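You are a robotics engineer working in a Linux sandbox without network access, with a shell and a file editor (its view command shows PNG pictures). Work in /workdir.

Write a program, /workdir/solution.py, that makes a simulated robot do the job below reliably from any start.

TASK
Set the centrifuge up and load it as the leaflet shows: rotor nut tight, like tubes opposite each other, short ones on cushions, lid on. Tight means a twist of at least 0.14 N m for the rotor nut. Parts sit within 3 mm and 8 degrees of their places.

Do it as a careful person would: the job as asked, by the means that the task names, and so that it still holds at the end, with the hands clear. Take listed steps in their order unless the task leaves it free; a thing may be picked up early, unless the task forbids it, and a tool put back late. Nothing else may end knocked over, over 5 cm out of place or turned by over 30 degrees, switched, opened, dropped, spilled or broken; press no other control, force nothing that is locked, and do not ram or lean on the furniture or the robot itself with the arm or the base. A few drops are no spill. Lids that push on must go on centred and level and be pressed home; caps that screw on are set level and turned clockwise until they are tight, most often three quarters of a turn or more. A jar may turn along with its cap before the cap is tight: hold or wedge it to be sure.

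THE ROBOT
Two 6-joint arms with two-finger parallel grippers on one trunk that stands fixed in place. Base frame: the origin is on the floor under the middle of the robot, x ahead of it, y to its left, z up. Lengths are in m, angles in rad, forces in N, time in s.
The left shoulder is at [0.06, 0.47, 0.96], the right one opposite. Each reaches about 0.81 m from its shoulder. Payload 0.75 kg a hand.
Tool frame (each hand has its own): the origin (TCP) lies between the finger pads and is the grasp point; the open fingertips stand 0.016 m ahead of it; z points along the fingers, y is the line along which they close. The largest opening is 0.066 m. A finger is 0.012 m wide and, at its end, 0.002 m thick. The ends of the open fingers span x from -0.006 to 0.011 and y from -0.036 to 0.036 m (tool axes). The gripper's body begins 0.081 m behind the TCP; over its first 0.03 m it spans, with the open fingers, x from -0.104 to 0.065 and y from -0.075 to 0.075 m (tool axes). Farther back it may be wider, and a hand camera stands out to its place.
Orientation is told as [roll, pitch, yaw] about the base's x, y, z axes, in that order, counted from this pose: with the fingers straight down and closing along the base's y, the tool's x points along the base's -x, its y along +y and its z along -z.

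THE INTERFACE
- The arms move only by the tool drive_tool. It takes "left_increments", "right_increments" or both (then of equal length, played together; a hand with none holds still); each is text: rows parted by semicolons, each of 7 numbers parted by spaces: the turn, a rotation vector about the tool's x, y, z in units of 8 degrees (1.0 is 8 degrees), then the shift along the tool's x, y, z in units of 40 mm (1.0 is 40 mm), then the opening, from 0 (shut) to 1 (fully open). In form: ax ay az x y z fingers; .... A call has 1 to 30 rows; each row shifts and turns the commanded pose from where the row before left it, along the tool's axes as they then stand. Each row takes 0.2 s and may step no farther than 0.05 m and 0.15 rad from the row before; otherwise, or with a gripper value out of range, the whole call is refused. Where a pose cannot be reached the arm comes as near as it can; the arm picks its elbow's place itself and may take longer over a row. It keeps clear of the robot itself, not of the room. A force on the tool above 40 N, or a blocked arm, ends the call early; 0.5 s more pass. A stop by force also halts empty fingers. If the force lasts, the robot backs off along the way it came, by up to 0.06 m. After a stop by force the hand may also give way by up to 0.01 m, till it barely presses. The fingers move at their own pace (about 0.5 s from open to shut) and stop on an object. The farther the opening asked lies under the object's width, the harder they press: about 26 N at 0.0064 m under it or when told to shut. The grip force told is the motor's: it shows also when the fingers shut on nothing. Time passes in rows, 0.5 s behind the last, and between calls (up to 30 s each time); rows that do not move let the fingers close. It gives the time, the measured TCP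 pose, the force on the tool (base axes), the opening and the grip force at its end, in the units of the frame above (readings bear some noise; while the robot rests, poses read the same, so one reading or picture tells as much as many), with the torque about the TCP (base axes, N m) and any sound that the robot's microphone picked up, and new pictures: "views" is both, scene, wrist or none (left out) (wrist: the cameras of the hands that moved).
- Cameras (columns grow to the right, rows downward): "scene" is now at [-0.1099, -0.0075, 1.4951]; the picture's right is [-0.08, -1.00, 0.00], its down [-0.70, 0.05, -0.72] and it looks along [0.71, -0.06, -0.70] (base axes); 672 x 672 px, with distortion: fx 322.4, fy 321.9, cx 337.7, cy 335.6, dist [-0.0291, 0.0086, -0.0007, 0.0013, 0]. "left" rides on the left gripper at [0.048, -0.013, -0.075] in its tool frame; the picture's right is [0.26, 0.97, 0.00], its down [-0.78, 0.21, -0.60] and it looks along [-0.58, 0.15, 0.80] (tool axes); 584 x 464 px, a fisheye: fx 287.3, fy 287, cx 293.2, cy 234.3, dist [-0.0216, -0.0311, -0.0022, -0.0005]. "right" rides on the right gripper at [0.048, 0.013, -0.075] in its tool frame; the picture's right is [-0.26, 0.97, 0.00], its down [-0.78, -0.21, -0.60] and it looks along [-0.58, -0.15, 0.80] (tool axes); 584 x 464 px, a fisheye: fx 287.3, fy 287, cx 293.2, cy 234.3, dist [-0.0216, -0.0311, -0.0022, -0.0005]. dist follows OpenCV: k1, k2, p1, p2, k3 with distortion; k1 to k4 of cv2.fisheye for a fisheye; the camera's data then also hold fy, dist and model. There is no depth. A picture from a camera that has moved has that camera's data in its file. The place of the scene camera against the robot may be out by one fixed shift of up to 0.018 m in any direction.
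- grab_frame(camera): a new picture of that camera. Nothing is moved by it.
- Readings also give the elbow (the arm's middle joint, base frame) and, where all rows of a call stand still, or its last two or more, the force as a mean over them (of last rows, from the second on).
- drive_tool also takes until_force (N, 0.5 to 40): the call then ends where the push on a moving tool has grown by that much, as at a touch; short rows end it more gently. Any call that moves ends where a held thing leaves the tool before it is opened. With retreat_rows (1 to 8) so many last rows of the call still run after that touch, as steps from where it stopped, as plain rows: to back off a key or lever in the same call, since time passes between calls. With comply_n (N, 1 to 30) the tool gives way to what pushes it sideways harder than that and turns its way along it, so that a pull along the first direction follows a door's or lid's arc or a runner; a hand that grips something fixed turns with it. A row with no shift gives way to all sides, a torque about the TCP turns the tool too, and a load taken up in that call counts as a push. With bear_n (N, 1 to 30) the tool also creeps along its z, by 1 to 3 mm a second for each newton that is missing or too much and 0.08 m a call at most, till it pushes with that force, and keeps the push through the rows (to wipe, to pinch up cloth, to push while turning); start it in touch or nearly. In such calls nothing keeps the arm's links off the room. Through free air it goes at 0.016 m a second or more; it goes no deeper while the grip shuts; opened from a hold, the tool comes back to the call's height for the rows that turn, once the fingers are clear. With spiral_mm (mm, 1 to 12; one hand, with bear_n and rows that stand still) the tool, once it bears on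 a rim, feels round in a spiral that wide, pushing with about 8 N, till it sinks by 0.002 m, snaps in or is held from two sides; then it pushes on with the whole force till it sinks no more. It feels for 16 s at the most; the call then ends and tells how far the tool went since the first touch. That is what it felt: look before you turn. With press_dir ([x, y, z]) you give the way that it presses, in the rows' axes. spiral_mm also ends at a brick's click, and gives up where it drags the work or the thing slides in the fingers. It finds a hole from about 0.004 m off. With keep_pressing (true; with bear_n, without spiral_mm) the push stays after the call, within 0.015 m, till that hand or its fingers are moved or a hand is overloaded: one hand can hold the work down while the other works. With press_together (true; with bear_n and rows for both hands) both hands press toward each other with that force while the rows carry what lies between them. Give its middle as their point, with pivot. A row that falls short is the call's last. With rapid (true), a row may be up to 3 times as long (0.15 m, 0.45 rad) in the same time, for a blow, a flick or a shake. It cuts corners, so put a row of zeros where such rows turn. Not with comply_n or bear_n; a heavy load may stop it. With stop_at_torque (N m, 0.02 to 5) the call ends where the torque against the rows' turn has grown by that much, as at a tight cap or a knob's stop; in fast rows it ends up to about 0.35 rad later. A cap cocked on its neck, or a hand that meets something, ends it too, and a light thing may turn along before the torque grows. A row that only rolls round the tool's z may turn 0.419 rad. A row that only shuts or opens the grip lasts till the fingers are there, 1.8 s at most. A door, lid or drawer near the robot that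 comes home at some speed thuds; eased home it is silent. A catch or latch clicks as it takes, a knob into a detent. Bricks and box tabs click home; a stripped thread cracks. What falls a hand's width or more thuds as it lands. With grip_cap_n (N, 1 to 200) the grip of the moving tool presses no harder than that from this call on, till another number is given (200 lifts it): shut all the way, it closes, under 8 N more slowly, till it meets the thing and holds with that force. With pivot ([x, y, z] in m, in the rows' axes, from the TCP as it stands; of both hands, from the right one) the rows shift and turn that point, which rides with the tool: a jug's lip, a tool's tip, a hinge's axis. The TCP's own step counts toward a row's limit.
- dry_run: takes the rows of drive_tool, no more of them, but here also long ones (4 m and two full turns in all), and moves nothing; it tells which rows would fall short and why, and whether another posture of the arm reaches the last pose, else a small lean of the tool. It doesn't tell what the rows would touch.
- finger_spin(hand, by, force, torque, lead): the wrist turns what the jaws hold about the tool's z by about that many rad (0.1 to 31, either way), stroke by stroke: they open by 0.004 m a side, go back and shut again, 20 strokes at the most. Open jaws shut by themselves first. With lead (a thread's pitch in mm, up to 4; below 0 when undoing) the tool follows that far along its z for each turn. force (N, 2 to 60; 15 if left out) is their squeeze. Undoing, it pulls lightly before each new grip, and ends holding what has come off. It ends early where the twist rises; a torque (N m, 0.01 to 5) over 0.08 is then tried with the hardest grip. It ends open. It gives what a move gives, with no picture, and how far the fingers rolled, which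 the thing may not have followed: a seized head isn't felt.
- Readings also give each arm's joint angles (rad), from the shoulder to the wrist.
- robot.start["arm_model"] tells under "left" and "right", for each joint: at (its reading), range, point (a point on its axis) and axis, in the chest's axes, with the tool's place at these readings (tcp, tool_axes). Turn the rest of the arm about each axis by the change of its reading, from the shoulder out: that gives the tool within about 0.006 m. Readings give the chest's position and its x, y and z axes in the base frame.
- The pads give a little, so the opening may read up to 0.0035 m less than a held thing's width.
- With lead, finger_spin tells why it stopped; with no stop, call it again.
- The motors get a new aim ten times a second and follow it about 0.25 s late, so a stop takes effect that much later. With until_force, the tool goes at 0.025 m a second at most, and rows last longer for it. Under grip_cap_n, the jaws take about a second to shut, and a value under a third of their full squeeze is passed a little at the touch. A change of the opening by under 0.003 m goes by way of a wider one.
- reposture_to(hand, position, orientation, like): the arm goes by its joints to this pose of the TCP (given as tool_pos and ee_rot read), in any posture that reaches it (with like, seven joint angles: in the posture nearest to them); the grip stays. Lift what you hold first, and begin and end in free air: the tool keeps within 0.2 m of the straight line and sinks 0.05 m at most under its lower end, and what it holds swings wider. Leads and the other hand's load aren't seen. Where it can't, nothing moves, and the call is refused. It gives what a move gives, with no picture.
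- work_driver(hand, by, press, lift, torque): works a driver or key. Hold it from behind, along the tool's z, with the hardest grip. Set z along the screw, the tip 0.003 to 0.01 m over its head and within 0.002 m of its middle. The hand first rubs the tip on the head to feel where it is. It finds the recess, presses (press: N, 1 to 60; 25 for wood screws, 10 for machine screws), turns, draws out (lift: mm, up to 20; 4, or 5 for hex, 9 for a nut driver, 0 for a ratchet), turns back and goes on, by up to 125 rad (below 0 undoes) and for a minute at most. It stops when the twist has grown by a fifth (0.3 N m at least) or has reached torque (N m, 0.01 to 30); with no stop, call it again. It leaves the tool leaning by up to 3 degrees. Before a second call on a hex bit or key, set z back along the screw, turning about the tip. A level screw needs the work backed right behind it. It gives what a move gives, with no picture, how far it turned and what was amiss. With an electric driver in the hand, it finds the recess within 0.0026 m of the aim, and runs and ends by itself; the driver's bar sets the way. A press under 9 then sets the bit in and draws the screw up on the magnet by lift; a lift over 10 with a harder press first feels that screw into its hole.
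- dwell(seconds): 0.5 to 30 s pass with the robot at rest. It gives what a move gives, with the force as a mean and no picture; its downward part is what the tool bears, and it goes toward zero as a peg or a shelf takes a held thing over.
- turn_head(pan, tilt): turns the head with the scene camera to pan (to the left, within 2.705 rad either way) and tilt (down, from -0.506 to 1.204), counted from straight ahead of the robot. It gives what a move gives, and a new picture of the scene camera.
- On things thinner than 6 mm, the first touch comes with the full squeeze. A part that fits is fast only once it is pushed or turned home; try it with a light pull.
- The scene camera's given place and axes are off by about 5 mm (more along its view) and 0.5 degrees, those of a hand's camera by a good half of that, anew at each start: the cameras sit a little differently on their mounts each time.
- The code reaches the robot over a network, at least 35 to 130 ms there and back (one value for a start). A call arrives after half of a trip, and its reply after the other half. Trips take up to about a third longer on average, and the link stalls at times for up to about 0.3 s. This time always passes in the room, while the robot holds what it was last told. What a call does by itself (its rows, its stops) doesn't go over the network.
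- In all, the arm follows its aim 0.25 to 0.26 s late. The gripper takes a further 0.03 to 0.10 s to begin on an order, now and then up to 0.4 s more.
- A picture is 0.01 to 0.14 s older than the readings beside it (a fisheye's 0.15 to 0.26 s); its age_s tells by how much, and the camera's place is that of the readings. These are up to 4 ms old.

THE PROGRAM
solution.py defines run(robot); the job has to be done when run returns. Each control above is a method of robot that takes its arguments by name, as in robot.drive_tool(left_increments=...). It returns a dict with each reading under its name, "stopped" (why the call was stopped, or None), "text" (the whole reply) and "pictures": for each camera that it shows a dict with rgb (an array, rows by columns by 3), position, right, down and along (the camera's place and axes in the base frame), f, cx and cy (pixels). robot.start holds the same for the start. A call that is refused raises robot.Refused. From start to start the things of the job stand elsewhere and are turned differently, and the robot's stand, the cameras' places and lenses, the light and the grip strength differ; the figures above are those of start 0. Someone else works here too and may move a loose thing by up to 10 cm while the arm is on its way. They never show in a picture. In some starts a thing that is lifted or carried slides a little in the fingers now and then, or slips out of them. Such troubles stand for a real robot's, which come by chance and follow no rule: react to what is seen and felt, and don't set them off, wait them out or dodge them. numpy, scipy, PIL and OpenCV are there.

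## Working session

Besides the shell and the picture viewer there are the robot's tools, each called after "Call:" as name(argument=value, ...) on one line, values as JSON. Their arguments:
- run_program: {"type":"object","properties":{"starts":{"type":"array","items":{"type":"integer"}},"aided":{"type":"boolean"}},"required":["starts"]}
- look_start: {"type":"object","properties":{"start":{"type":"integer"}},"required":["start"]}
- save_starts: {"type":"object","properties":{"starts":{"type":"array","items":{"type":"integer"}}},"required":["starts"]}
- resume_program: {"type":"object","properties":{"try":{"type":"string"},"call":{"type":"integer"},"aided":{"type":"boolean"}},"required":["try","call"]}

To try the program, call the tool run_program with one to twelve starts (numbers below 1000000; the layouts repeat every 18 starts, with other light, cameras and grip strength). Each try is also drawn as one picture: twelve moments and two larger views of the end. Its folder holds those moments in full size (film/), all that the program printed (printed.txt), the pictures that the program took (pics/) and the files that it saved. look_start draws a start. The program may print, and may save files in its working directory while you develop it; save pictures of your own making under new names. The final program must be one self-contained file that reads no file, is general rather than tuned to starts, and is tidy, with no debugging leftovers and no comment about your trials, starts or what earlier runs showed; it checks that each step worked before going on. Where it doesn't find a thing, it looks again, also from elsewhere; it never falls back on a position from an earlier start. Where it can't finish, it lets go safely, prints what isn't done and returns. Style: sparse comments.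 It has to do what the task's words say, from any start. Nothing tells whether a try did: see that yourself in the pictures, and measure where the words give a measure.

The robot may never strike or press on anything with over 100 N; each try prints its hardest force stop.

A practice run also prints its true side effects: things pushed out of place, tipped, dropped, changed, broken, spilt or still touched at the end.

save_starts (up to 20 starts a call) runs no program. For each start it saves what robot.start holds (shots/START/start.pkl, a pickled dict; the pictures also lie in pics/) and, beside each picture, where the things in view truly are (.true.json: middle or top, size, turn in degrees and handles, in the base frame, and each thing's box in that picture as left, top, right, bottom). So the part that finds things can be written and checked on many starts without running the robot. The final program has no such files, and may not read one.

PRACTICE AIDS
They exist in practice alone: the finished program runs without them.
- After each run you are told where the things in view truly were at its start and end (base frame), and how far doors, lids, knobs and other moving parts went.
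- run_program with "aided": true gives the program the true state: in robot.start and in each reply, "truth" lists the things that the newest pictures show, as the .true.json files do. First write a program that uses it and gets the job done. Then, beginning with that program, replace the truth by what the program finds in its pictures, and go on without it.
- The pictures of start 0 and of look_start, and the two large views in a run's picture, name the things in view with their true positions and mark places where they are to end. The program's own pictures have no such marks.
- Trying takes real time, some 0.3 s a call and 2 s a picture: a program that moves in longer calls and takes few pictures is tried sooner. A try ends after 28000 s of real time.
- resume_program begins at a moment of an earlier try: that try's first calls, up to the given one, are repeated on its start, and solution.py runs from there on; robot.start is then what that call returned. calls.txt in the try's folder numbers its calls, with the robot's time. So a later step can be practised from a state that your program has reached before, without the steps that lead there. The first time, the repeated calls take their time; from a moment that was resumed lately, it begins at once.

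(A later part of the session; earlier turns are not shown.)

```bash
cd /workdir; cat src/p7_see.py
```

```text
# ---------------------------------------------------------------- moving about and looking

def neutral(view, machine):
    """The camera's colour cast, from the grey bowl."""
    colour = np.median(view.at(view.rgb, view.project(carry(machine, hoop(0.06, BOWL_FLOOR, 60, ANY)[:, :3]))), 0)
    return colour / colour.mean()


def spot_machine(view, near, reach, swing):
    """The centrifuge's pose by its recess and its label, searched for round a pose."""
    shifts = grid(0, 0, 0, *(steps(r, 5 * MM if r > 0.15 else 4 * MM) for r in reach), 0)
    T = search([view], lambda eye: hoop(RECESS, DECK, 60, DARK), near, shifts)
    return search([view], label_outline, T, grid(0, 0, steps(swing, 0.03), 0, 0, 0))


class Station:
    def __init__(self, robot):
        self.robot, self.bench = robot, Bench()
        self.planner, self.arms = Planner(self.bench), [Arm(robot, side) for side in SHOULDER]
        self.arms[0].twin, self.arms[1].twin = self.arms[::-1]
        self.scene_white, self.scene_fix, self.watcher = 1.0, np.eye(4), None

    def home(self, arm):
        return arm.joints(move(SHOULDER[arm.side] + [0.22, 0, 0.09]) @ aim(0, 0))

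    def nearest(self, point):
        return min(self.arms, key=lambda arm: norm(point - SHOULDER[arm.side]))

    def travel(self, arm, goal, opening=None):
        twin = arm.twin
        for _ in range(3):
            path = self.planner.way(arm, np.clip(goal, LOW, HIGH))
            if self.planner.apart(arm, path[::2], twin, twin.q).min() < 0.04:
                twin.follow(self.planner.way(twin, self.home(twin)))
                self.watcher = None
            if opening is not None:
                arm.grip = opening / STROKE
            if not arm.follow(path, 0.7 if arm.held else 1.1):
                return
            self.lift(arm)
        raise Trouble('the %s arm was stopped on its way' % arm.side)

    def lift(self, arm, first_step=0.01 * UP):
        T = move(first_step) @ arm.pose()
        lowest = carry(T @ arm.hold, np.vstack(arm.held.kind.hulls))[:, 2].min() if arm.held else T[2, 3] - 0.03
        arm.glide(T, move(0, 0, max(0.005, CARRY_HEIGHT - lowest)) @ T)

    def park(self, arm):
        if abs(arm.q - self.home(arm)).max() > 0.1:
            self.travel(arm, self.home(arm))

    def overview(self):
        view = View(self.robot.grab_frame(camera='scene')['pictures']['scene'], self.scene_white)
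        view.T = self.scene_fix @ view.T
        return view.without([hull for arm in self.arms for hull in arm.hulls()])

    def wake(self):
        for arm in self.arms:
            arm.reposture(self.home(arm))
            arm.find_mount()

    def find_machine(self):
        for pan, tilt in ((0, 0.85), (0.3, 0.8), (-0.3, 0.8)):
            picture = self.robot.turn_head(pan=pan, tilt=tilt)['pictures']['scene']
            view = View(picture)
            T = spot_machine(view, move(0.45, 0, TABLE), (0.2, 0.4), np.pi)
            T, matched = fit([view], machine_outline, T, spread([0, 0, 5], [20, 20, 0]), spans=(4, 3, 2, 2))
            if matched > 0.6:
                self.bench.machine.T, self.scene_white = T, neutral(view, T)
                return View(picture, self.scene_white)
        raise Trouble('the centrifuge was not found')

    def find_furniture(self, view):
        bench, y = self.bench, self.bench.machine.T[1, 3]
        shifts = steps(0.08, 8 * MM), steps(0.13, 8 * MM), 0
        bench.leaflet = search([view], leaflet_outline, move(0.77, y, TABLE), grid(0, 0, steps(0.28, 0.04), *shifts))
        turns = np.concatenate([steps(0.2, 0.04), steps(0.2, 0.04) + np.pi])
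        bench.trays = [search([view], tray_outline, move(0.45, y + side, TABLE), grid(0, 0, turns, *shifts))
                       for side in (0.33, -0.33)]

    def calibrate(self):
        """Fits the arms' errors and the centrifuge's place to all sightings of it."""
        machine = self.bench.machine

        def residuals(x):
            M, found = move(x[0], x[1], TABLE) @ rz(x[2]), [(x[:2] - pos(machine.T)[:2]) / 0.02]
            for arm, errors in zip(self.arms, x[3:].reshape(2, -1)):
                found.append(errors / ERROR_SPREAD)
                if arm.sightings:
                    q, camera = map(np.array, zip(*arm.sightings))
                    miss = untwist(inv(M @ camera) @ true_pose(arm.side, q, errors) @ arm.mount)
                    found.append((miss / spread(0.25, 1)).ravel())
            return np.concatenate(found)

        x = np.concatenate([pos(machine.T)[:2], [heading(machine.T)], *(arm.errors for arm in self.arms)])
        x = least_squares(residuals, x, loss='soft_l1', f_scale=2, x_scale=0.01, max_nfev=12).x
        machine.T = move(x[0], x[1], TABLE) @ rz(x[2])
        for arm, errors in zip(self.arms, x[3:].reshape(2, -1)):
            arm.errors = errors

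    def get_bearings(self, arm):
        """Looks at the centrifuge from postures far apart, to learn what the arm's readings miss."""
        views, visited, machine = [], [], self.bench.machine
        for _ in range(10):
            q, steep = self.planner.viewpoints(arm, pos(machine.T) + 0.08 * UP, 0.24 if arm.sightings else 0.31)
            novelty = cdist(q * [3, 3, 2, 1, 1.5, 0.6], np.array(visited) * [3, 3, 2, 1, 1.5, 0.6]).min(1) if visited else -strain(q)
            visited.append(q[np.argmax(novelty - 0.4 * strain(q) - 0.05 * abs(q - arm.q).sum(1) + np.minimum(steep, 0.75) * 4)])
            self.travel(arm, visited[-1])
            view, reach = arm.look(), 0.17 if len(arm.sightings) < 2 else 0.05
            turns = steps(reach, 0.014)
            T = search([view], machine_outline, machine.T, grid(turns, turns, steps(0.7 * reach, 0.03), 0, 0, steps(reach / 8, 0.02)), view.T)
            T, matched = fit([view], machine_outline, T, spread(4, 20), view.T, (12, 8, 6, 4, 3, 2, 2), machine.T)
            note('bearing', arm.side, round(matched, 2), len(view.outline(machine_outline, T)), six(inv(view.T) @ T @ inv(machine.T) @ view.T))  #D
            if matched > 0.85 and len(view.outline(machine_outline, T)) > 120:
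                if not arm.sightings:
                    arm.white = neutral(view, T)
                else:
                    views.append((view, inv(T) @ view.T))
                arm.sightings.append((arm.q, inv(T) @ view.T))
                self.calibrate()
            if len(arm.sightings) >= 6:
                return views
        raise Trouble('the %s hand camera could not make out the centrifuge' % arm.side)

    def look_at(self, arm, target, distance, shun=()):
        q, steep = self.planner.viewpoints(arm, target, distance)
        if not len(q):
            return []
        cost = 4 * (1 - steep) + 0.3 * strain(q) + 0.1 * abs(q - arm.q).sum(1)
        for view in shun:
            cost += 2 * np.exp(-(norm(pos(arm.pose(q) @ arm.mount) - pos(view.T)) / 0.1) ** 2)
        arm.fix = np.eye(4)
        self.travel(arm, q[cost.argmin()], None if arm.held else STROKE)
        return [arm.look()]

    def sweep(self, arm, shun=()):
        y, places = self.bench.machine.T[1, 3], ((0.64, 0.08), (0.65, 0.28), (0.62, 0.48), (0.38, 0.48), (0.38, 0.27))
        return [view for x, side in places
                for view in self.look_at(arm, np.array([x, y - MIRROR[arm.side] * side, TABLE]), 0.32, shun)]

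    def survey(self):
        self.wake()
        scene = self.find_machine()
        self.find_furniture(scene)
        told, views, sightings = self.bench.machine.T, [], []
        for arm in self.arms:
            sightings += self.get_bearings(arm)
            self.park(self.arms[0])
        self.scene_fix = self.bench.machine.T @ inv(told)
        scene.T, self.bench.leaflet = self.scene_fix @ scene.T, self.scene_fix @ self.bench.leaflet
        for view, camera in sightings:
            view.T = self.bench.machine.T @ camera
        for arm in self.arms[::-1]:
            views += self.sweep(arm)
            self.park(arm)
        for i, tray in enumerate(self.scene_fix @ np.array(self.bench.trays)):
            near = [view for view in views if norm(pos(view.T) - pos(tray)) < 0.42]
            self.bench.trays[i] = fit(near, tray_outline, tray, spread([0, 0, 3], [10, 10, 0]), spans=(10, 7, 5, 3))[0]
        for kind in KINDS:
            self.bench.find([scene, *views, *(view for view, _ in sightings)], kind, 0.6)
        note('machine', six(self.bench.machine.T), [(e.errors[18:] / MM).round(1) for e in self.arms])  #D
        for p in self.bench.parts: note('part', p.kind.name, np.round(p.score, 2), six(p.T))  #D

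    def hunt(self, kind):
        """Looks for missing parts, first round where one was last, then all over the table."""
        bench, views = self.bench, []

        def searches():
            for last in [p.middle() for p in bench.missed if p.kind is kind][-1:] * 3:
                yield self.look_at(self.nearest(last), np.array([*last[:2], bench.floor(last)]), 0.3, views)
            for arm in self.arms * 2:
                yield self.sweep(arm, views) + self.look_at(arm, pos(bench.machine.T) + BOWL_FLOOR * UP, 0.3, views)
                self.park(arm)
                yield [self.overview()]

        search_on = searches()
        while sum(p.kind is kind for p in bench.parts) < kind.count:
            new = next(search_on, None)
            if new is None:
                raise Trouble('the %s was not found' % kind.name)
            views += new
            for p in bench.find(views, kind, 0.5):  #D
                note('hunted', kind.name, len(views), six(p.T), p.score)  #D

    def notice(self, view, wanted):
        """Brings the other loose parts up to date with a picture."""
        bench = self.bench
        for part in [p for p in bench.parts if not p.seated and p is not wanted]:
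            if norm(part.middle() - pos(view.T)) > 0.3 or not bench.in_sight(view, part):
                continue
            patch = view.project(carry(part.T, part.kind.patch))
            if likeness(view, part.kind, part.T)[0] > 0.2 and part.kind.radius < 0.05:
                bench.refine([view], part, 3 * MM)
            elif not view.at(view.blind, patch).any():
                if view.at(view.mask(part.kind.hue), 0.7 * patch + 0.3 * patch.mean(0)).mean() < 0.1:
                    note('gone', part.kind.name, six(part.T))  #D
                    bench.forget(part)
        for kind in KINDS:
            if sum(p.kind is kind for p in bench.parts) < kind.count:
                for p in bench.find([view], kind, 0.5):  #D
                    note('new', kind.name, six(p.T), p.score)  #D

    def uncluttered(self, view):
        things = [p for p in self.bench.parts if p.kind not in (ROTOR, LID) and self.bench.aboard(p) or p.kind is ROTOR and not p.seated]
        return view.without([hull for p in things for hull in p.hulls()] + view.arm.twin.hulls())

    def anchor(self, view, shape):
        """Corrects a hand's pose by where its camera sees the centrifuge."""
        arm, M, clear = view.arm, self.bench.machine.T, self.uncluttered(view)
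        T, matched = fit([clear], shape, M, spread(0.7, 3), view.T, (9, 6, 4, 3, 2, 2))
        if matched < 0.7:
            turns = steps(0.045, 0.015)
            T = search([clear], shape, M, grid(turns, turns, turns[1::2], 0, 0, steps(0.008, 0.008)), view.T)
            T, matched = fit([clear], shape, T, spread(1, 4), view.T, prior=M)
        note('  anchor', shape.__name__[:4], arm.side, round(matched, 2), len(clear.outline(shape, T)), six(inv(view.T) @ T @ inv(M) @ view.T))  #D
        if shape.__name__ == 'landmark': show('anchor', clear, shape, T)  #D
        if matched < 0.55 or len(clear.outline(shape, T)) < 40:
            return False
        arm.correct(M @ inv(T))
        view.T = M @ inv(T) @ view.T
        return True

    def track(self, rotor, views):
        """Finds how the rotor is turned on its spindle."""
        bench, shifts = self.bench, steps(2 * MM, 2 * MM)
        for view in views:
            self.anchor(view, bench.casing)
        clear = [self.uncluttered(view) for view in views]
        T = search(clear, bench.rotor_showing, rotor.T, grid(0, 0, steps(30 * DEG, DEG), shifts, shifts, 0), sigma=spread(6, 2))
        T, matched = fit(clear, bench.rotor_showing, T, spread([0.5, 0.5, 5], 1.5), spans=(4, 3, 2, 2))
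        note('  track %.2f' % matched, [len(v.outline(bench.rotor_showing, T)) for v in clear], six(inv(rotor.T) @ T), '%.1f' % (bench.rotor_turn() / DEG))  #D
        bench.turn_rotor(heading(inv(rotor.T) @ T) if matched > 0.4 else 0)

    def relocate(self, arm, near):
        """Finds the centrifuge anew once it has moved, and takes along what is in it."""
        bench, views = self.bench, []
        for reach in (0.03, 0.11, 0.11):
            views += self.look_at(arm, pos(near) + 0.08 * UP, 0.26 + reach / 2, views)
            for view in views[-1:]:
                view = view.without(arm.twin.hulls() + (arm.twin.held.hulls() if arm.twin.held else []))
                T = spot_machine(view, near, (reach, reach), 0.6)
                T, matched = fit([view], bench.casing, T, spread([1, 1, 5], [10, 10, 3]), spans=(9, 6, 4, 3, 2, 2))
                note('relocate', round(matched, 2), six(inv(bench.machine.T) @ T))  #D
                if matched > 0.6:
                    shift = move(*pos(T)[:2], TABLE) @ rz(heading(T)) @ inv(bench.machine.T)
                    for part in [p for p in bench.parts if bench.aboard(p) and p is not arm.twin.held] + [bench.machine]:
                        part.T = shift @ part.T
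                    return
        raise Trouble('the centrifuge was lost from sight')

    def watch(self, arm, busy):
        """Brings an idle arm to where its camera sees the other hand's work from the side, clear of its postures."""
        target, across = pos(self.bench.machine.T) + DECK * UP, arm.twin.pose(busy[-1])[:3, 1]
        q, steep = map(np.concatenate, zip(*(self.planner.viewpoints(arm, target, d) for d in (0.27, 0.32, 0.38, 0.45))))
        line_of_sight = target - pos(arm.pose(q) @ arm.mount)
        cost = (6 * abs(steep - 0.7) + 0.3 * strain(q) + 0.15 * abs(q - arm.q).sum(1) + 15 * norm(line_of_sight)
                + 8 * norm(pos(arm.pose(q)) - SHOULDER[arm.side]) - 3 * np.minimum(abs(unit(line_of_sight) @ across), 0.5))
        q = q[np.argsort(cost)]
        busy = np.vstack([busy, self.planner.way(arm.twin, busy[0])[::3]])
        for goal in (goal for goal in q if self.planner.apart(arm, goal, arm.twin, busy)[0] > 0.055):
            if abs(goal - arm.q).max() > 0.15 or self.watcher is not arm:
                arm.fix = np.eye(4)
                self.travel(arm, goal, STROKE)
            self.watcher = arm
            return
        note('no watcher')  #D
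        self.watcher = None
        self.park(arm)

    def sight(self, arm, own=None):
        """Pictures of the bowl from a working hand and from the watching one, each set right by the centrifuge."""
        views = [own or arm.look()] + ([arm.twin.look()] if self.watcher is arm.twin else [])
        for rotor in self.bench.all(ROTOR, True):
            self.track(rotor, views)
        return [view if view.arm is arm else view.without(arm.hulls()) for view in views if self.anchor(view, self.bench.landmark)]
```

```bash
cd /workdir; cat src/p8_job.py src/p9_job.py
```

```text
# ---------------------------------------------------------------- picking and placing

def gripped(kind, hold):
    """A part's pose in the hand once the pads have squared it between them."""
    point, direction = carry(hold, [0, 0, kind.grip_height]) * [1, 0, 1], unit(axis(hold) * [1, 0, 1])
    T = twist([*np.cross(axis(hold), direction), 0, 0, 0]) @ hold
    return move(point - carry(T, [0, 0, kind.grip_height])) @ T


class Handler(Station):
    def approach(self, arm, part, seat):
        """Brings the open hand over a part, and looks at it from there."""
        bench, kind = self.bench, part.kind
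        arm.fix, self.watcher = np.eye(4), None if self.watcher is arm else self.watcher
        T = self.planner.grip(arm, part, seat)[1]
        for _ in range(3):
            self.travel(arm, arm.joints(standoff(T)), 2 * kind.grip_radius + GAPE)
            view, before = arm.look(), part.T
            self.notice(view, part)
            view = bench.unhidden(view, part)
            matched = bench.refine([view], part, 8 * MM)
            show('far', view, kind.outline, part.T)  #D
            note('far', kind.name, arm.side, '%.2f' % matched, '%.2f' % likeness(view, kind, part.T)[0], len(view.outline(kind.outline, part.T)), six(part.T), ((pos(part.T) - pos(before)) / MM).round(1))  #D
            if matched < 0.35:
                part.T = before
                bench.forget(part)
                raise Trouble('the %s is not where it was' % kind.name)
            cost, T = self.planner.grip(arm, part, seat)
            note('  grip', round(cost, 1), six(inv(T) @ part.T), arm.joints(T).round(2))  #D
            if cost > HOPELESS:
                break
            if norm(untwist(inv(T) @ arm.pose())[:3]) < 0.6:
                return view, T
        raise Trouble('no grip was found on the %s' % kind.name)

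    def pick(self, arm, part, seat):
        bench, kind = self.bench, part.kind
        far, T = self.approach(arm, part, seat)
        arm.glide(move(0, 0, 0.065) @ T, move(0, 0, 0.028) @ T)
        near, before = bench.unhidden(arm.look(), part), part.T
        bench.refine([far, near], part, 0)
        part.T, matched = fit([near], kind.outline, part.T, spread(0.5, [3, 3, 0.5]), move(part.middle()), (3, 2, 2))
        show('near', near, kind.outline, part.T)  #D
        note('  near %.2f' % matched, len(near.outline(kind.outline, part.T)), ((pos(part.T) - pos(before)) / MM).round(1), six(part.T))  #D
        if matched < 0.3:
            bench.forget(part)
            raise Trouble('the %s is not where it was' % kind.name)
        T = move(carry(part.T, [0, 0, kind.grip_height]) - carry(before, [0, 0, kind.grip_height])) @ T
        arm.settle(T, spread(1.5, [0.7, 1, 1]))
        arm.jaws(0)
        note('  shut %.1f' % (arm.opening / MM), six(inv(arm.pose() @ move(PAD)) @ T @ move(PAD)))  #D
        if not -6.5 * MM < arm.opening - 2 * kind.grip_radius < 4 * MM:
            bench.forget(part)
            raise Trouble('the fingers missed the %s' % kind.name)
        arm.held, arm.hold, arm.source = part, gripped(kind, inv(arm.pose()) @ part.T), pos(part.T)
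        self.lift(arm, 0.03 * UP if part.lying() else (0.06 if bench.aboard(part) else 0.03) * axis(part.T))

    def find_held(self, arm, views, seat):
        """The pose of the held part in pictures, also where it has slid or swung in the fingers."""
        part = arm.held
        shape, about, sigma = seat.showing(seat.offset(part)[2]), arm.pose() @ move(PAD), spread([1.5, 4, 1.5], [2, 1, 2])
        if part.kind.lies:
            T, lean = part.T, steps(0.05, 0.0125)
            for twists in (grid(0, steps(0.3, 0.025), 0, steps(7 * MM, MM), 0, steps(9 * MM, 1.5 * MM)),
                           grid(lean, 0, lean, 0, steps(MM, 0.5 * MM), 0),
                           grid(0, steps(0.15, 0.0125), 0, steps(3 * MM, 0.5 * MM), 0, steps(4 * MM, MM))):
                T = search(views, shape, T, twists, about, 1.2 * sigma)
            T, matched = fit(views, shape, T, 1.2 * sigma, about, (3, 2, 2, 2), part.T)
        else:
            T = search(views, shape, part.T, grid(0, 0, steps(0.3, 0.03), 0, 0, 0)) if part.kind is ROTOR else part.T
            T, matched = fit(views, shape, T, sigma, about, (8, 6, 4, 3, 2, 2))
            if matched < 0.75:
                slid = search(views, shape, T, grid(0, steps(0.35, 0.05), 0, steps(0.008, 0.002), 0, steps(0.01, 0.002)), about)
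                slid, better = fit(views, shape, slid, sigma, about)
                note('  slid %.2f %.2f' % (matched, better), six(inv(about) @ slid @ inv(T) @ about))  #D
                T = slid if better > matched + 0.08 else T
        for v in views: show('held', v, shape, T)  #D
        note('  held %.2f' % matched, [len(v.outline(shape, T)) for v in views], six(inv(about) @ T @ inv(part.T) @ about), 'to seat', six(inv(seat.pose()) @ T))  #D
        return T

    def measure(self, arm, seat, earlier=None):
        """Finds the held part against its seat. An earlier picture shows the same hold before another background."""
        part, own = arm.held, arm.look()
        views = [own] if isinstance(seat, Stopover) else self.sight(arm, own)
        if not views:
            return False
        arm.correct(np.eye(4))
        if earlier:
            earlier.T = own.T
        if earlier or not part.kind.lies:
            part.T = self.find_held(arm, (views if own in views else [own]) + ([earlier] if earlier else []), seat)
            arm.hold = inv(arm.pose()) @ part.T
        if own not in views:
            shape = seat.showing(seat.offset(part)[2])
            T, matched = fit(views, shape, part.T, spread(0.5, [3, 3, 2]), move(part.middle()), (8, 6, 4, 3, 2, 2))
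            for v in views: show('held', v, shape, T)  #D
            note('  watched %.2f' % matched, [len(v.outline(shape, T)) for v in views], six(inv(part.T) @ T), 'to seat', six(inv(seat.pose()) @ T))  #D
            arm.correct(T @ inv(part.T))
        if seat.host.kind is SLEEVE:
            clear, host = [view.without(part.hulls()) for view in views], seat.host
            T, matched = fit(clear, collar_outline, host.T, spread(0, [0.7, 0.7, 0.3]), spans=(4, 3, 2, 2))
            note('  host %.2f' % matched, six(inv(host.T) @ T))  #D
            show('host', clear[0], collar_outline, T)  #D
            host.T = T if matched > 0.55 else host.T
        return True

    def lower(self, arm, seat, spin, aside):
        """Feeds the held part down its seat's axis in even steps. Returns whether it went all the way."""
        owed, free = 0.0, arm.bias
        for _ in range(50):
            *off, height = seat.offset(arm.held)
            note('   lower', six(inv(seat.pose() @ spin) @ arm.held.T)[:2], (seat.offset(arm.held) / MM).round(1), arm.force, round(owed / MM))  #D
            free = arm.bias if owed < MM else free
            if height < seat.release + MM or owed > (2 * MM if isinstance(seat, Stopover) and height < 3 * MM else 6 * MM):
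                break
            to_rim = min((height - rim for rim in seat.rims if height > rim), default=None)
            if to_rim is None:
                step, off = 10 * MM if height < seat.rims[-1] - 6 * MM else 5 * MM, 0.5 * np.array(off)
            else:
                step, off = 5 * MM if to_rim < 4.5 * MM else (to_rim - 2.5 * MM) / np.ceil((to_rim - 2.5 * MM) / 0.007), aside
            step = min(step, height - seat.release + MM)
            if arm.nudge(seat.pose() @ move(*off, height - step) @ spin @ inv(arm.hold)):
                break
            owed = max(0, owed + 0.7 * step - height + seat.offset(arm.held)[2])
        arm.bias = free
        return seat.offset(arm.held)[2] < seat.release + MM

    def poise(self, arm, seat):
        """Holds the part over its seat, measured. Returns its turn about the seat's axis."""
        for _ in range(3):
            cost, spin = self.planner.spin(arm, seat)
            if cost > HOPELESS:
                break
            ready, home = (seat.pose(height) @ spin @ inv(arm.hold) for height in (seat.rims[0] + 0.022, seat.release))
            above = move(0, 0, max(0.02, CARRY_HEIGHT - carry(ready @ arm.hold, np.vstack(seat.kind.hulls))[:, 2].min())) @ ready
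            note('place', seat.kind.name, round(cost, 1), arm.joints(ready).round(2))  #D
            if not isinstance(seat, Stopover):
                self.watch(arm.twin, arm.joints(np.array([above, ready, home])))
            self.travel(arm, arm.joints(above))
            earlier = arm.look() if seat.kind.lies else None
            arm.glide(ready)
            found = self.measure(arm, seat, earlier)
            if found and axis(arm.held.T) @ axis(seat.pose()) > np.cos(10 * DEG):
                return spin
            self.lift(arm)
            if not found:
                self.relocate(arm.twin, self.bench.machine.T)
        raise Trouble('the %s could not be held over its place' % seat.kind.name)

    def insert(self, arm, seat):
        for attempt in range(6):
            spin = self.poise(arm, seat)
            aside = 1.2 * MM * (attempt > 1) * np.array([np.cos(attempt * 90 * DEG), np.sin(attempt * 90 * DEG)])
            if not (self.lower(arm, seat, spin, aside) and seat.kind.lies or isinstance(seat, Stopover)):
                arm.slacken()
                self.measure(arm, seat)
            x, y, height = seat.offset(arm.held)
            if height < seat.enough and (np.hypot(x, y) < 4.5 * MM or isinstance(seat, Stopover)):
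                return spin
            note('blocked', attempt)  #D
            self.lift(arm, max(seat.rims[0] + 0.012 - height, 0.008) * axis(seat.pose()))
        raise Trouble('the %s would not go in' % seat.kind.name)

    def place(self, arm, seat):
        bench, part = self.bench, arm.held
        spin = self.insert(arm, seat)
        if seat.sunk and seat.kind is not CUSHION and abs(bench.rotor_turn() - ROTOR_TURN) > 3 * DEG:
            height = seat.offset(part)[2]
            note('turn back %.1f' % (bench.rotor_turn() / DEG))  #D
            for _ in range(2):
                bench.turn_rotor(np.clip(ROTOR_TURN - bench.rotor_turn(), -3 * DEG, 3 * DEG))
                arm.nudge(seat.pose(height) @ spin @ inv(arm.hold))
        arm.slacken()
        part.T, arm.held = seat.pose(), None
        arm.jaws(2 * seat.kind.grip_radius + seat.gape)
        self.lift(arm, 0.02 * axis(seat.pose()))
        if not isinstance(seat, Stopover):
            self.inspect(arm, seat, part)
            part.seated, seat.part = True, part

    def inspect(self, arm, seat, part):
        """Makes sure that a part has stayed in its seat."""
        views, shape, kind = self.sight(arm), seat.showing(0), seat.kind
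        part.T = seat.pose()
        if not views:
            return
        if kind is CUSHION:
            collar = views[0].project(carry(seat.host.T, hoop(0.0098, SLEEVE.length, 36, ANY)[:, :3]))
            note('  collar %.2f' % views[0].at(views[0].mask(None), collar).mean())  #D
            show('after', views[0], collar_outline, seat.host.T)  #D
            if views[0].at(views[0].mask(None), collar).mean() > 0.2:
                part.T = seat.pose(seat.enough)
                raise Trouble('the cushion has not gone down its sleeve')
            return
        T = search(views, shape, part.T, grid(0, 0, 0, 0, 0, np.arange(-0.004, seat.enough + 0.01, 0.002)))
        T, matched = fit(views, shape, T, spread(1, 1), move(part.middle()))
        x, y, z = carry(inv(part.T) @ T, [0, 0, kind.length]) - [0, 0, kind.length]
        for v in views: show('after', v, shape, T)  #D
        note('  after %.2f' % matched, [len(v.outline(shape, T)) for v in views], six(inv(seat.pose()) @ T), np.array([x, y, z]) / MM)  #D
        if matched < 0.3:
            self.bench.forget(part)
            raise Trouble('the %s is not in its place' % kind.name)
        part.T = move(carry(T, [0, 0, kind.length]) - carry(part.T, [0, 0, kind.length])) @ part.T
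        if np.hypot(x, y) > 4.5 * MM or z > min(seat.enough, 4 * MM):
            part.T = T
            raise Trouble('the %s does not sit right' % kind.name)

    def lay_down(self, arm, point):
        """Lets the held part go just over a free place, however it hangs in the fingers."""
        part, (turn, tilt) = arm.held, np.array(list(itertools.product(TURNS, steps(0.6, 0.3)))).T
        R = aim(turn, tilt)
        low = carry(R, np.vstack([carry(arm.hold, np.vstack(part.kind.hulls)), hand_points(arm.side, STROKE)]))[..., 2].min(1)
        middle = carry(R @ arm.hold, [[0, 0, part.kind.length / 2]])[:, 0]
        T = move(point - middle * [1, 1, 0] + (2 * MM - low)[:, None] * UP) @ R
        T = T[self.planner.cost(arm, [T], arm.opening + GAPE, [part], 100 * (middle[:, 2] - low)).argmin()]
        self.travel(arm, arm.joints(move(0, 0, 0.14) @ T))
        arm.glide(move(0, 0, 0.015) @ T)
        arm.settle(T, spread(3, 1.5), 0.006)
        arm.held = None
        self.bench.forget(part)
        arm.jaws(arm.opening + 2 * GAPE)
        self.lift(arm)

    def recover(self):
        """Gets the hands up and empty after something has gone wrong."""
        for arm in self.arms:
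            if arm.held and arm.opening < arm.held.kind.grip_radius:
                self.bench.forget(arm.held)
                arm.held = None
            if not arm.held and arm.pose()[2, 3] < CARRY_HEIGHT:
                arm.jaws(arm.opening + GAPE)
                self.lift(arm)
        for arm in (a for a in self.arms if a.held):
            self.lift(arm)
            places = self.planner.stopovers(arm.held, False) or [Stopover(arm.held.kind, arm.source)]
            place = min(places, key=lambda place: min(self.planner.spin(arm, place)[0], HOPELESS) + norm(pos(place.pose()) - SHOULDER[arm.side]))
            try:
                self.place(arm, place)
            except Trouble:
                if not arm.held or arm.opening < arm.held.kind.grip_radius:
                    raise
                self.lay_down(arm, pos(place.pose()))

    def bring(self, arm, part, seat):
        self.pick(arm, part, seat)
        self.place(arm, seat)
        snapshot(self)  #D

    def persist(self, step, done, tries):
        """Repeats a step till a goal is reached, setting things right after each mishap."""
        mishap = None
        for _ in range(tries):
            try:
                if mishap:
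                    self.recover()
                mishap = None
                if done():
                    return
                step()
            except (Trouble, self.robot.Refused) as trouble:
                print(trouble)
                note('TROUBLE', trouble)  #D
                mishap = trouble
        if mishap or not done():
            raise mishap or Trouble('too many tries')

    def fill(self, seats):
        def step():
            empty = [seat for seat in seats if not seat.part]
            for kind in (k for k in KINDS if any(seat.kind is k for seat in empty)):
                self.hunt(kind)
            self.bring(*self.planner.next_move(self.arms, empty))

        self.persist(step, lambda: all(seat.part for seat in seats), 3 * len(seats) + 7)
        return [seat.part for seat in seats]


# ---------------------------------------------------------------- the job

class Job(Handler):
    def slide(self, by):
        """Shifts the empty centrifuge along x with the shut fingers of both hands in its bowl."""
        bench, way, starts = self.bench, np.array([np.sign(by), 0, 0]), []
        spindle, reach = pos(bench.machine.T), abs(by) + 0.009
        turn, tilt, roll = np.array(list(itertools.product(TURNS, np.arange(5, 35, 5) * DEG, TURNS))).T
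        for arm in self.arms:
            side, P = np.array([0, -MIRROR[arm.side], 0]), hand_points(arm.side, 0)
            T = move(spindle + (LEDGE - 0.024) * UP + 0.03 * way + 0.05 * side) @ aim(turn, tilt) @ rz(roll) @ move(-PAD)
            across = ((carry(T, P) - spindle) @ side).min(1)
            extra = (strain(arm.joints(move((reach + 0.035) * way) @ T)) + 20 * (axis(T) @ way - 0.2) ** 2 + tilt
                     + 300 * np.maximum(0.03 - across, 0))
            cost = self.planner.cost(arm, [T], 0, extra=extra)
            T, free = T[cost.argmin()], np.arange(0, 0.06, MM)[:, None] * way
            touch = move(free[np.argmax(bench.gap(carry(move(free) @ T, P)).min(1) < 0)]) @ T
            note('slide', arm.side, round(cost.min(), 1), six(T), arm.joints(T).round(2))  #D
            arm.fix, self.watcher = np.eye(4), None
            self.travel(arm, arm.joints(move(0.09 * UP) @ T), 0)
            starts.append((arm, T, touch))
        for arm, T, touch in starts:
            arm.glide(T, touch)

        def gone():
            return np.mean([(pos(arm.pose()) - pos(touch)) @ way for arm, _, touch in starts])

        def push(arm, touch, ahead):
            above = arm.pose()[2, 3] - touch[2, 3]
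            rise = np.clip(0.5 * MM * (arm.force[2] - 5), -above, 2 * MM)
            note('   push', round(gone() / MM), round(above / MM), arm.force)  #D
            return arm.nudge(move(ahead * way + (above + rise) * UP) @ touch, 0.6)

        for _ in range(50):
            ahead = min(gone() + 0.008, reach + 0.002)
            if gone() > reach or any(push(arm, touch, ahead) for arm, _, touch in starts):
                break
        shift = gone() * way
        for arm, T, _ in starts:
            arm.slacken()
        for arm, T, _ in starts:
            arm.glide(move(shift) @ T, move(shift + 0.09 * UP) @ T)
        self.relocate(self.nearest(spindle), move(shift - 0.007 * way) @ bench.machine.T)

    def clear_away(self, part):
        def step():
            cost, *best = self.planner.relay(self.arms, part, deck=False)
            if cost > HOPELESS:
                raise Trouble('no hand can get at the %s' % part.kind.name)
            self.bring(*best)

        there = part.middle()
        self.persist(step, lambda: part not in self.bench.parts or norm(part.middle() - there) > 0.02, 4)

    def make_room(self):
        """Draws the centrifuge forward off parts that are shut in behind it, and leaves it near its place."""
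        machine, needs = self.bench.machine, self.planner.room_needed(self.arms)
        origin, need = pos(machine.T), max(needs.values(), default=0)
        if need:
            self.slide(-need)
        if need > 0.04:
            for part in needs:
                self.clear_away(part)
        self.persist(lambda: self.slide(origin[0] - 0.015 - machine.T[0, 3]), lambda: norm(pos(machine.T) - origin) < 0.044, 3)

    def tighten(self, nut, rotor):
        """Runs the nut down the stud, stroke by stroke, till it takes well over the twist that is asked for."""
        spindle = pos(self.bench.machine.T)
        arm, grip_point = self.nearest(spindle), move(PAD)
        x, y, _ = spindle - SHOULDER[arm.side]
        width, level = 2 * NUT.grip_radius, rotor.T[2, 3] + HUB_TOP + 0.0125

        def pads(angle, rise=0.0):
            return move(*spindle[:2], level + rise) @ aim(np.arctan2(y, x) + angle, 25 * DEG)

        def swing(angles, speed, rise=0.0):
            arm.follow(arm.joints(pads(angles, rise) @ inv(grip_point)), speed)

        def resistance():
            return -(arm.torque @ axis(arm.pose())) / np.cos(25 * DEG)

        def state(tag):  #D
            T = inv(pads(0)) @ arm.pose() @ grip_point  #D
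            note(tag, ((pos(arm.pose() @ grip_point) - pos(pads(0))) / MM).round(1), '%.1f' % (wrap(heading(arm.pose()) - heading(pads(0))) / DEG), arm.force, arm.torque, '%.2f' % resistance(), '%.1f' % (arm.opening / MM))  #D

        arc = np.arange(70, -71, -10) * DEG
        arc = arc[self.planner.cost(arm, [pads(arc) @ inv(grip_point)], width + GAPE, [nut]) < EASY - 2]
        note('arc', arm.side, (arc / DEG).round())  #D
        self.watch(arm.twin, arm.joints(pads(arc) @ inv(grip_point)))
        self.travel(arm, arm.joints(pads(arc[len(arc) // 2], 0.06) @ inv(grip_point)), width + GAPE)
        arm.glide(pads(arc[len(arc) // 2], 0.03) @ inv(grip_point))
        self.sight(arm)
        arm.glide(pads(arc[0], 0.03) @ inv(grip_point))
        free = []
        for _ in range(60):
            arm.settle(pads(arc[0]) @ inv(grip_point), spread(4, 1.5))
            arm.jaws(width - 0.0047)
            state('gripped')  #D
            if arm.opening < width - 0.004:
                raise Trouble('the fingers missed the rotor nut')
            swing(arc[1:], 1.5)
            state('turned')  #D
            free.append(resistance())
            drift = norm((pos(arm.pose() @ grip_point) - spindle)[:2])
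            arm.jaws(width + GAPE)
            if free[-1] > np.median(free) + 0.12 or drift > 3.5 * MM or len(free) % 10 == 0:
                middle = len(arc) // 3
                swing(arc[:middle - 1 if middle else None:-1][1:], 2, 0.004)
                arm.settle(pads(arc[middle]) @ inv(grip_point), spread(4, 1))
                arm.jaws(0)
                for angle in arc[middle] - np.arange(1, 9) * 3 * DEG:
                    swing(np.array([angle]), 1)
                    state('proof')  #D
                    if resistance() > min(np.median(free), 0.1) + 0.22:
                        arm.slacken()
                        arm.jaws(width + GAPE)
                        self.lift(arm, 0.025 * UP)
                        return arm
                arm.jaws(width + GAPE)
                swing(arc[middle + 2::-1], 2, 0.004)
            else:
                swing(arc[-2::-1], 2, 0.004)
        raise Trouble('the rotor nut did not get tight')

    def fasten(self, nut, rotor):
        views = self.sight(self.tighten(nut, rotor))
        home = rotor.T @ move(0, 0, HUB_TOP)
        T, matched = fit(views, NUT.outline, search(views, NUT.outline, home, grid(0, 0, 0, 0, 0, steps(0.01, MM))), spread(1, 1))
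        for v in views: show('nut', v, NUT.outline, T)  #D
        note('nut %.2f' % matched, six(inv(home) @ T))  #D
        nut.T = home @ move(0, 0, pos(inv(home) @ T)[2])
        snapshot(self)  #D

    def press(self, lid):
        """Presses the lid home by its knob."""
        knob = carry(lid.T, [0, 0, LID.length])
        arm = self.nearest(knob)
        x, y, _ = knob - SHOULDER[arm.side]
        T = move(knob) @ aim(np.arctan2(y, x), 20 * DEG) @ move(-0.0037, 0, -0.016)
        self.travel(arm, arm.joints(move(0, 0, 0.04) @ T), 0)
        self.sight(arm)
        arm.glide(move(0, 0, 0.01) @ T)
        arm.settle(move(0, 0, 0.002) @ T, spread(3, 1.5))
        arm.bear(-UP, 12)
        note('pressed', six(inv(T) @ arm.pose()), arm.force)  #D
        self.lift(arm, 0.03 * UP)
        return arm

    def work(self):
        bench, machine, hub = self.bench, self.bench.machine, ROTOR_FOOT
        self.task = 'finding the things'
        if not bench.parts:  #D
            self.survey()
            self.seats = {}  #D
            snapshot(self)  #D
        def memo(key, seats): return self.__dict__.setdefault('seats', {}).setdefault(key, seats)  #D
        if 'room' not in self.__dict__.setdefault('seats', {}):  #D
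            self.make_room()
            self.seats['room'] = 1  #D
            snapshot(self)  #D
        self.task = 'the damper ring'
        self.fill(memo('ring', [Seat(RING, machine, move(0, 0, BASE_TOP), (STUD_TOP - BASE_TOP, SHAFT_TOP - BASE_TOP), 0.002, 0.02)]))
        self.task = 'the rotor'
        rotor, = self.fill(memo('rotor', [Seat(ROTOR, machine, move(0, 0, hub) @ rz(ROTOR_TURN), (STUD_TOP - hub, SHAFT_TOP - hub), 0.002, 0.025)]))
        self.task = 'the rotor nut'
        nut, = self.fill(memo('nut', [Seat(NUT, rotor, move(0, 0, HUB_TOP + 0.0072), (0.009,), -0.003, 0.0045)]))
        self.persist(lambda: self.fasten(nut, rotor), lambda: pos(inv(rotor.T) @ nut.T)[2] < HUB_TOP + 0.003, 3)
        self.task = 'the sleeves'
        sleeves = self.fill(memo('sleeves', [Seat(SLEEVE, rotor, rz(k * 60 * DEG) @ MOUTH @ move(0, 0, -0.058), (0.058,), 0.008, 0.03, 0.058)
                             for k in range(6)]))
        self.task = 'the cushions'
        self.fill(memo('cushions', [Seat(CUSHION, sleeve, move(0, 0, 0.002), (0.064,), 0.055, 0.059, 0.064) for sleeve in sleeves[::3]]))
        self.task = 'the tubes'
        self.fill(memo('tubes', [Seat(kind, sleeve, move(0, 0, 0.085 - kind.length), (kind.length - 0.019,), 0.008, kind.length - 0.044, kind.length - 0.019)
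                   for kind, sleeve in zip([GREEN_TUBE, YELLOW_TUBE, PURPLE_TUBE] * 2, sleeves)]))
        self.task = 'the lid'
        lid, = self.fill(memo('lid', [Seat(LID, machine, move(0, 0, LEDGE), (DECK - LEDGE,), -0.004, 0.0025)]))
        self.inspect(self.press(lid), self.seats['lid'][0], lid)

    def finish(self):
        self.persist(lambda: None, lambda: True, 1)
        for arm in self.arms:
            self.park(arm)


def run(robot):
    robot = Recorder(robot)  #D
    job = restore(robot) or Job(robot)  #D
    try:
        job.work()
        job.finish()
    except Trouble as trouble:
        print('Not done:', job.task, trouble)
        note('NOT DONE', job.task, trouble)  #D
    except Done: pass  #D
    except Exception:  #D
        import traceback; note(traceback.format_exc()); raise  #D
    finally:  #D
        finish(robot)  #D
```

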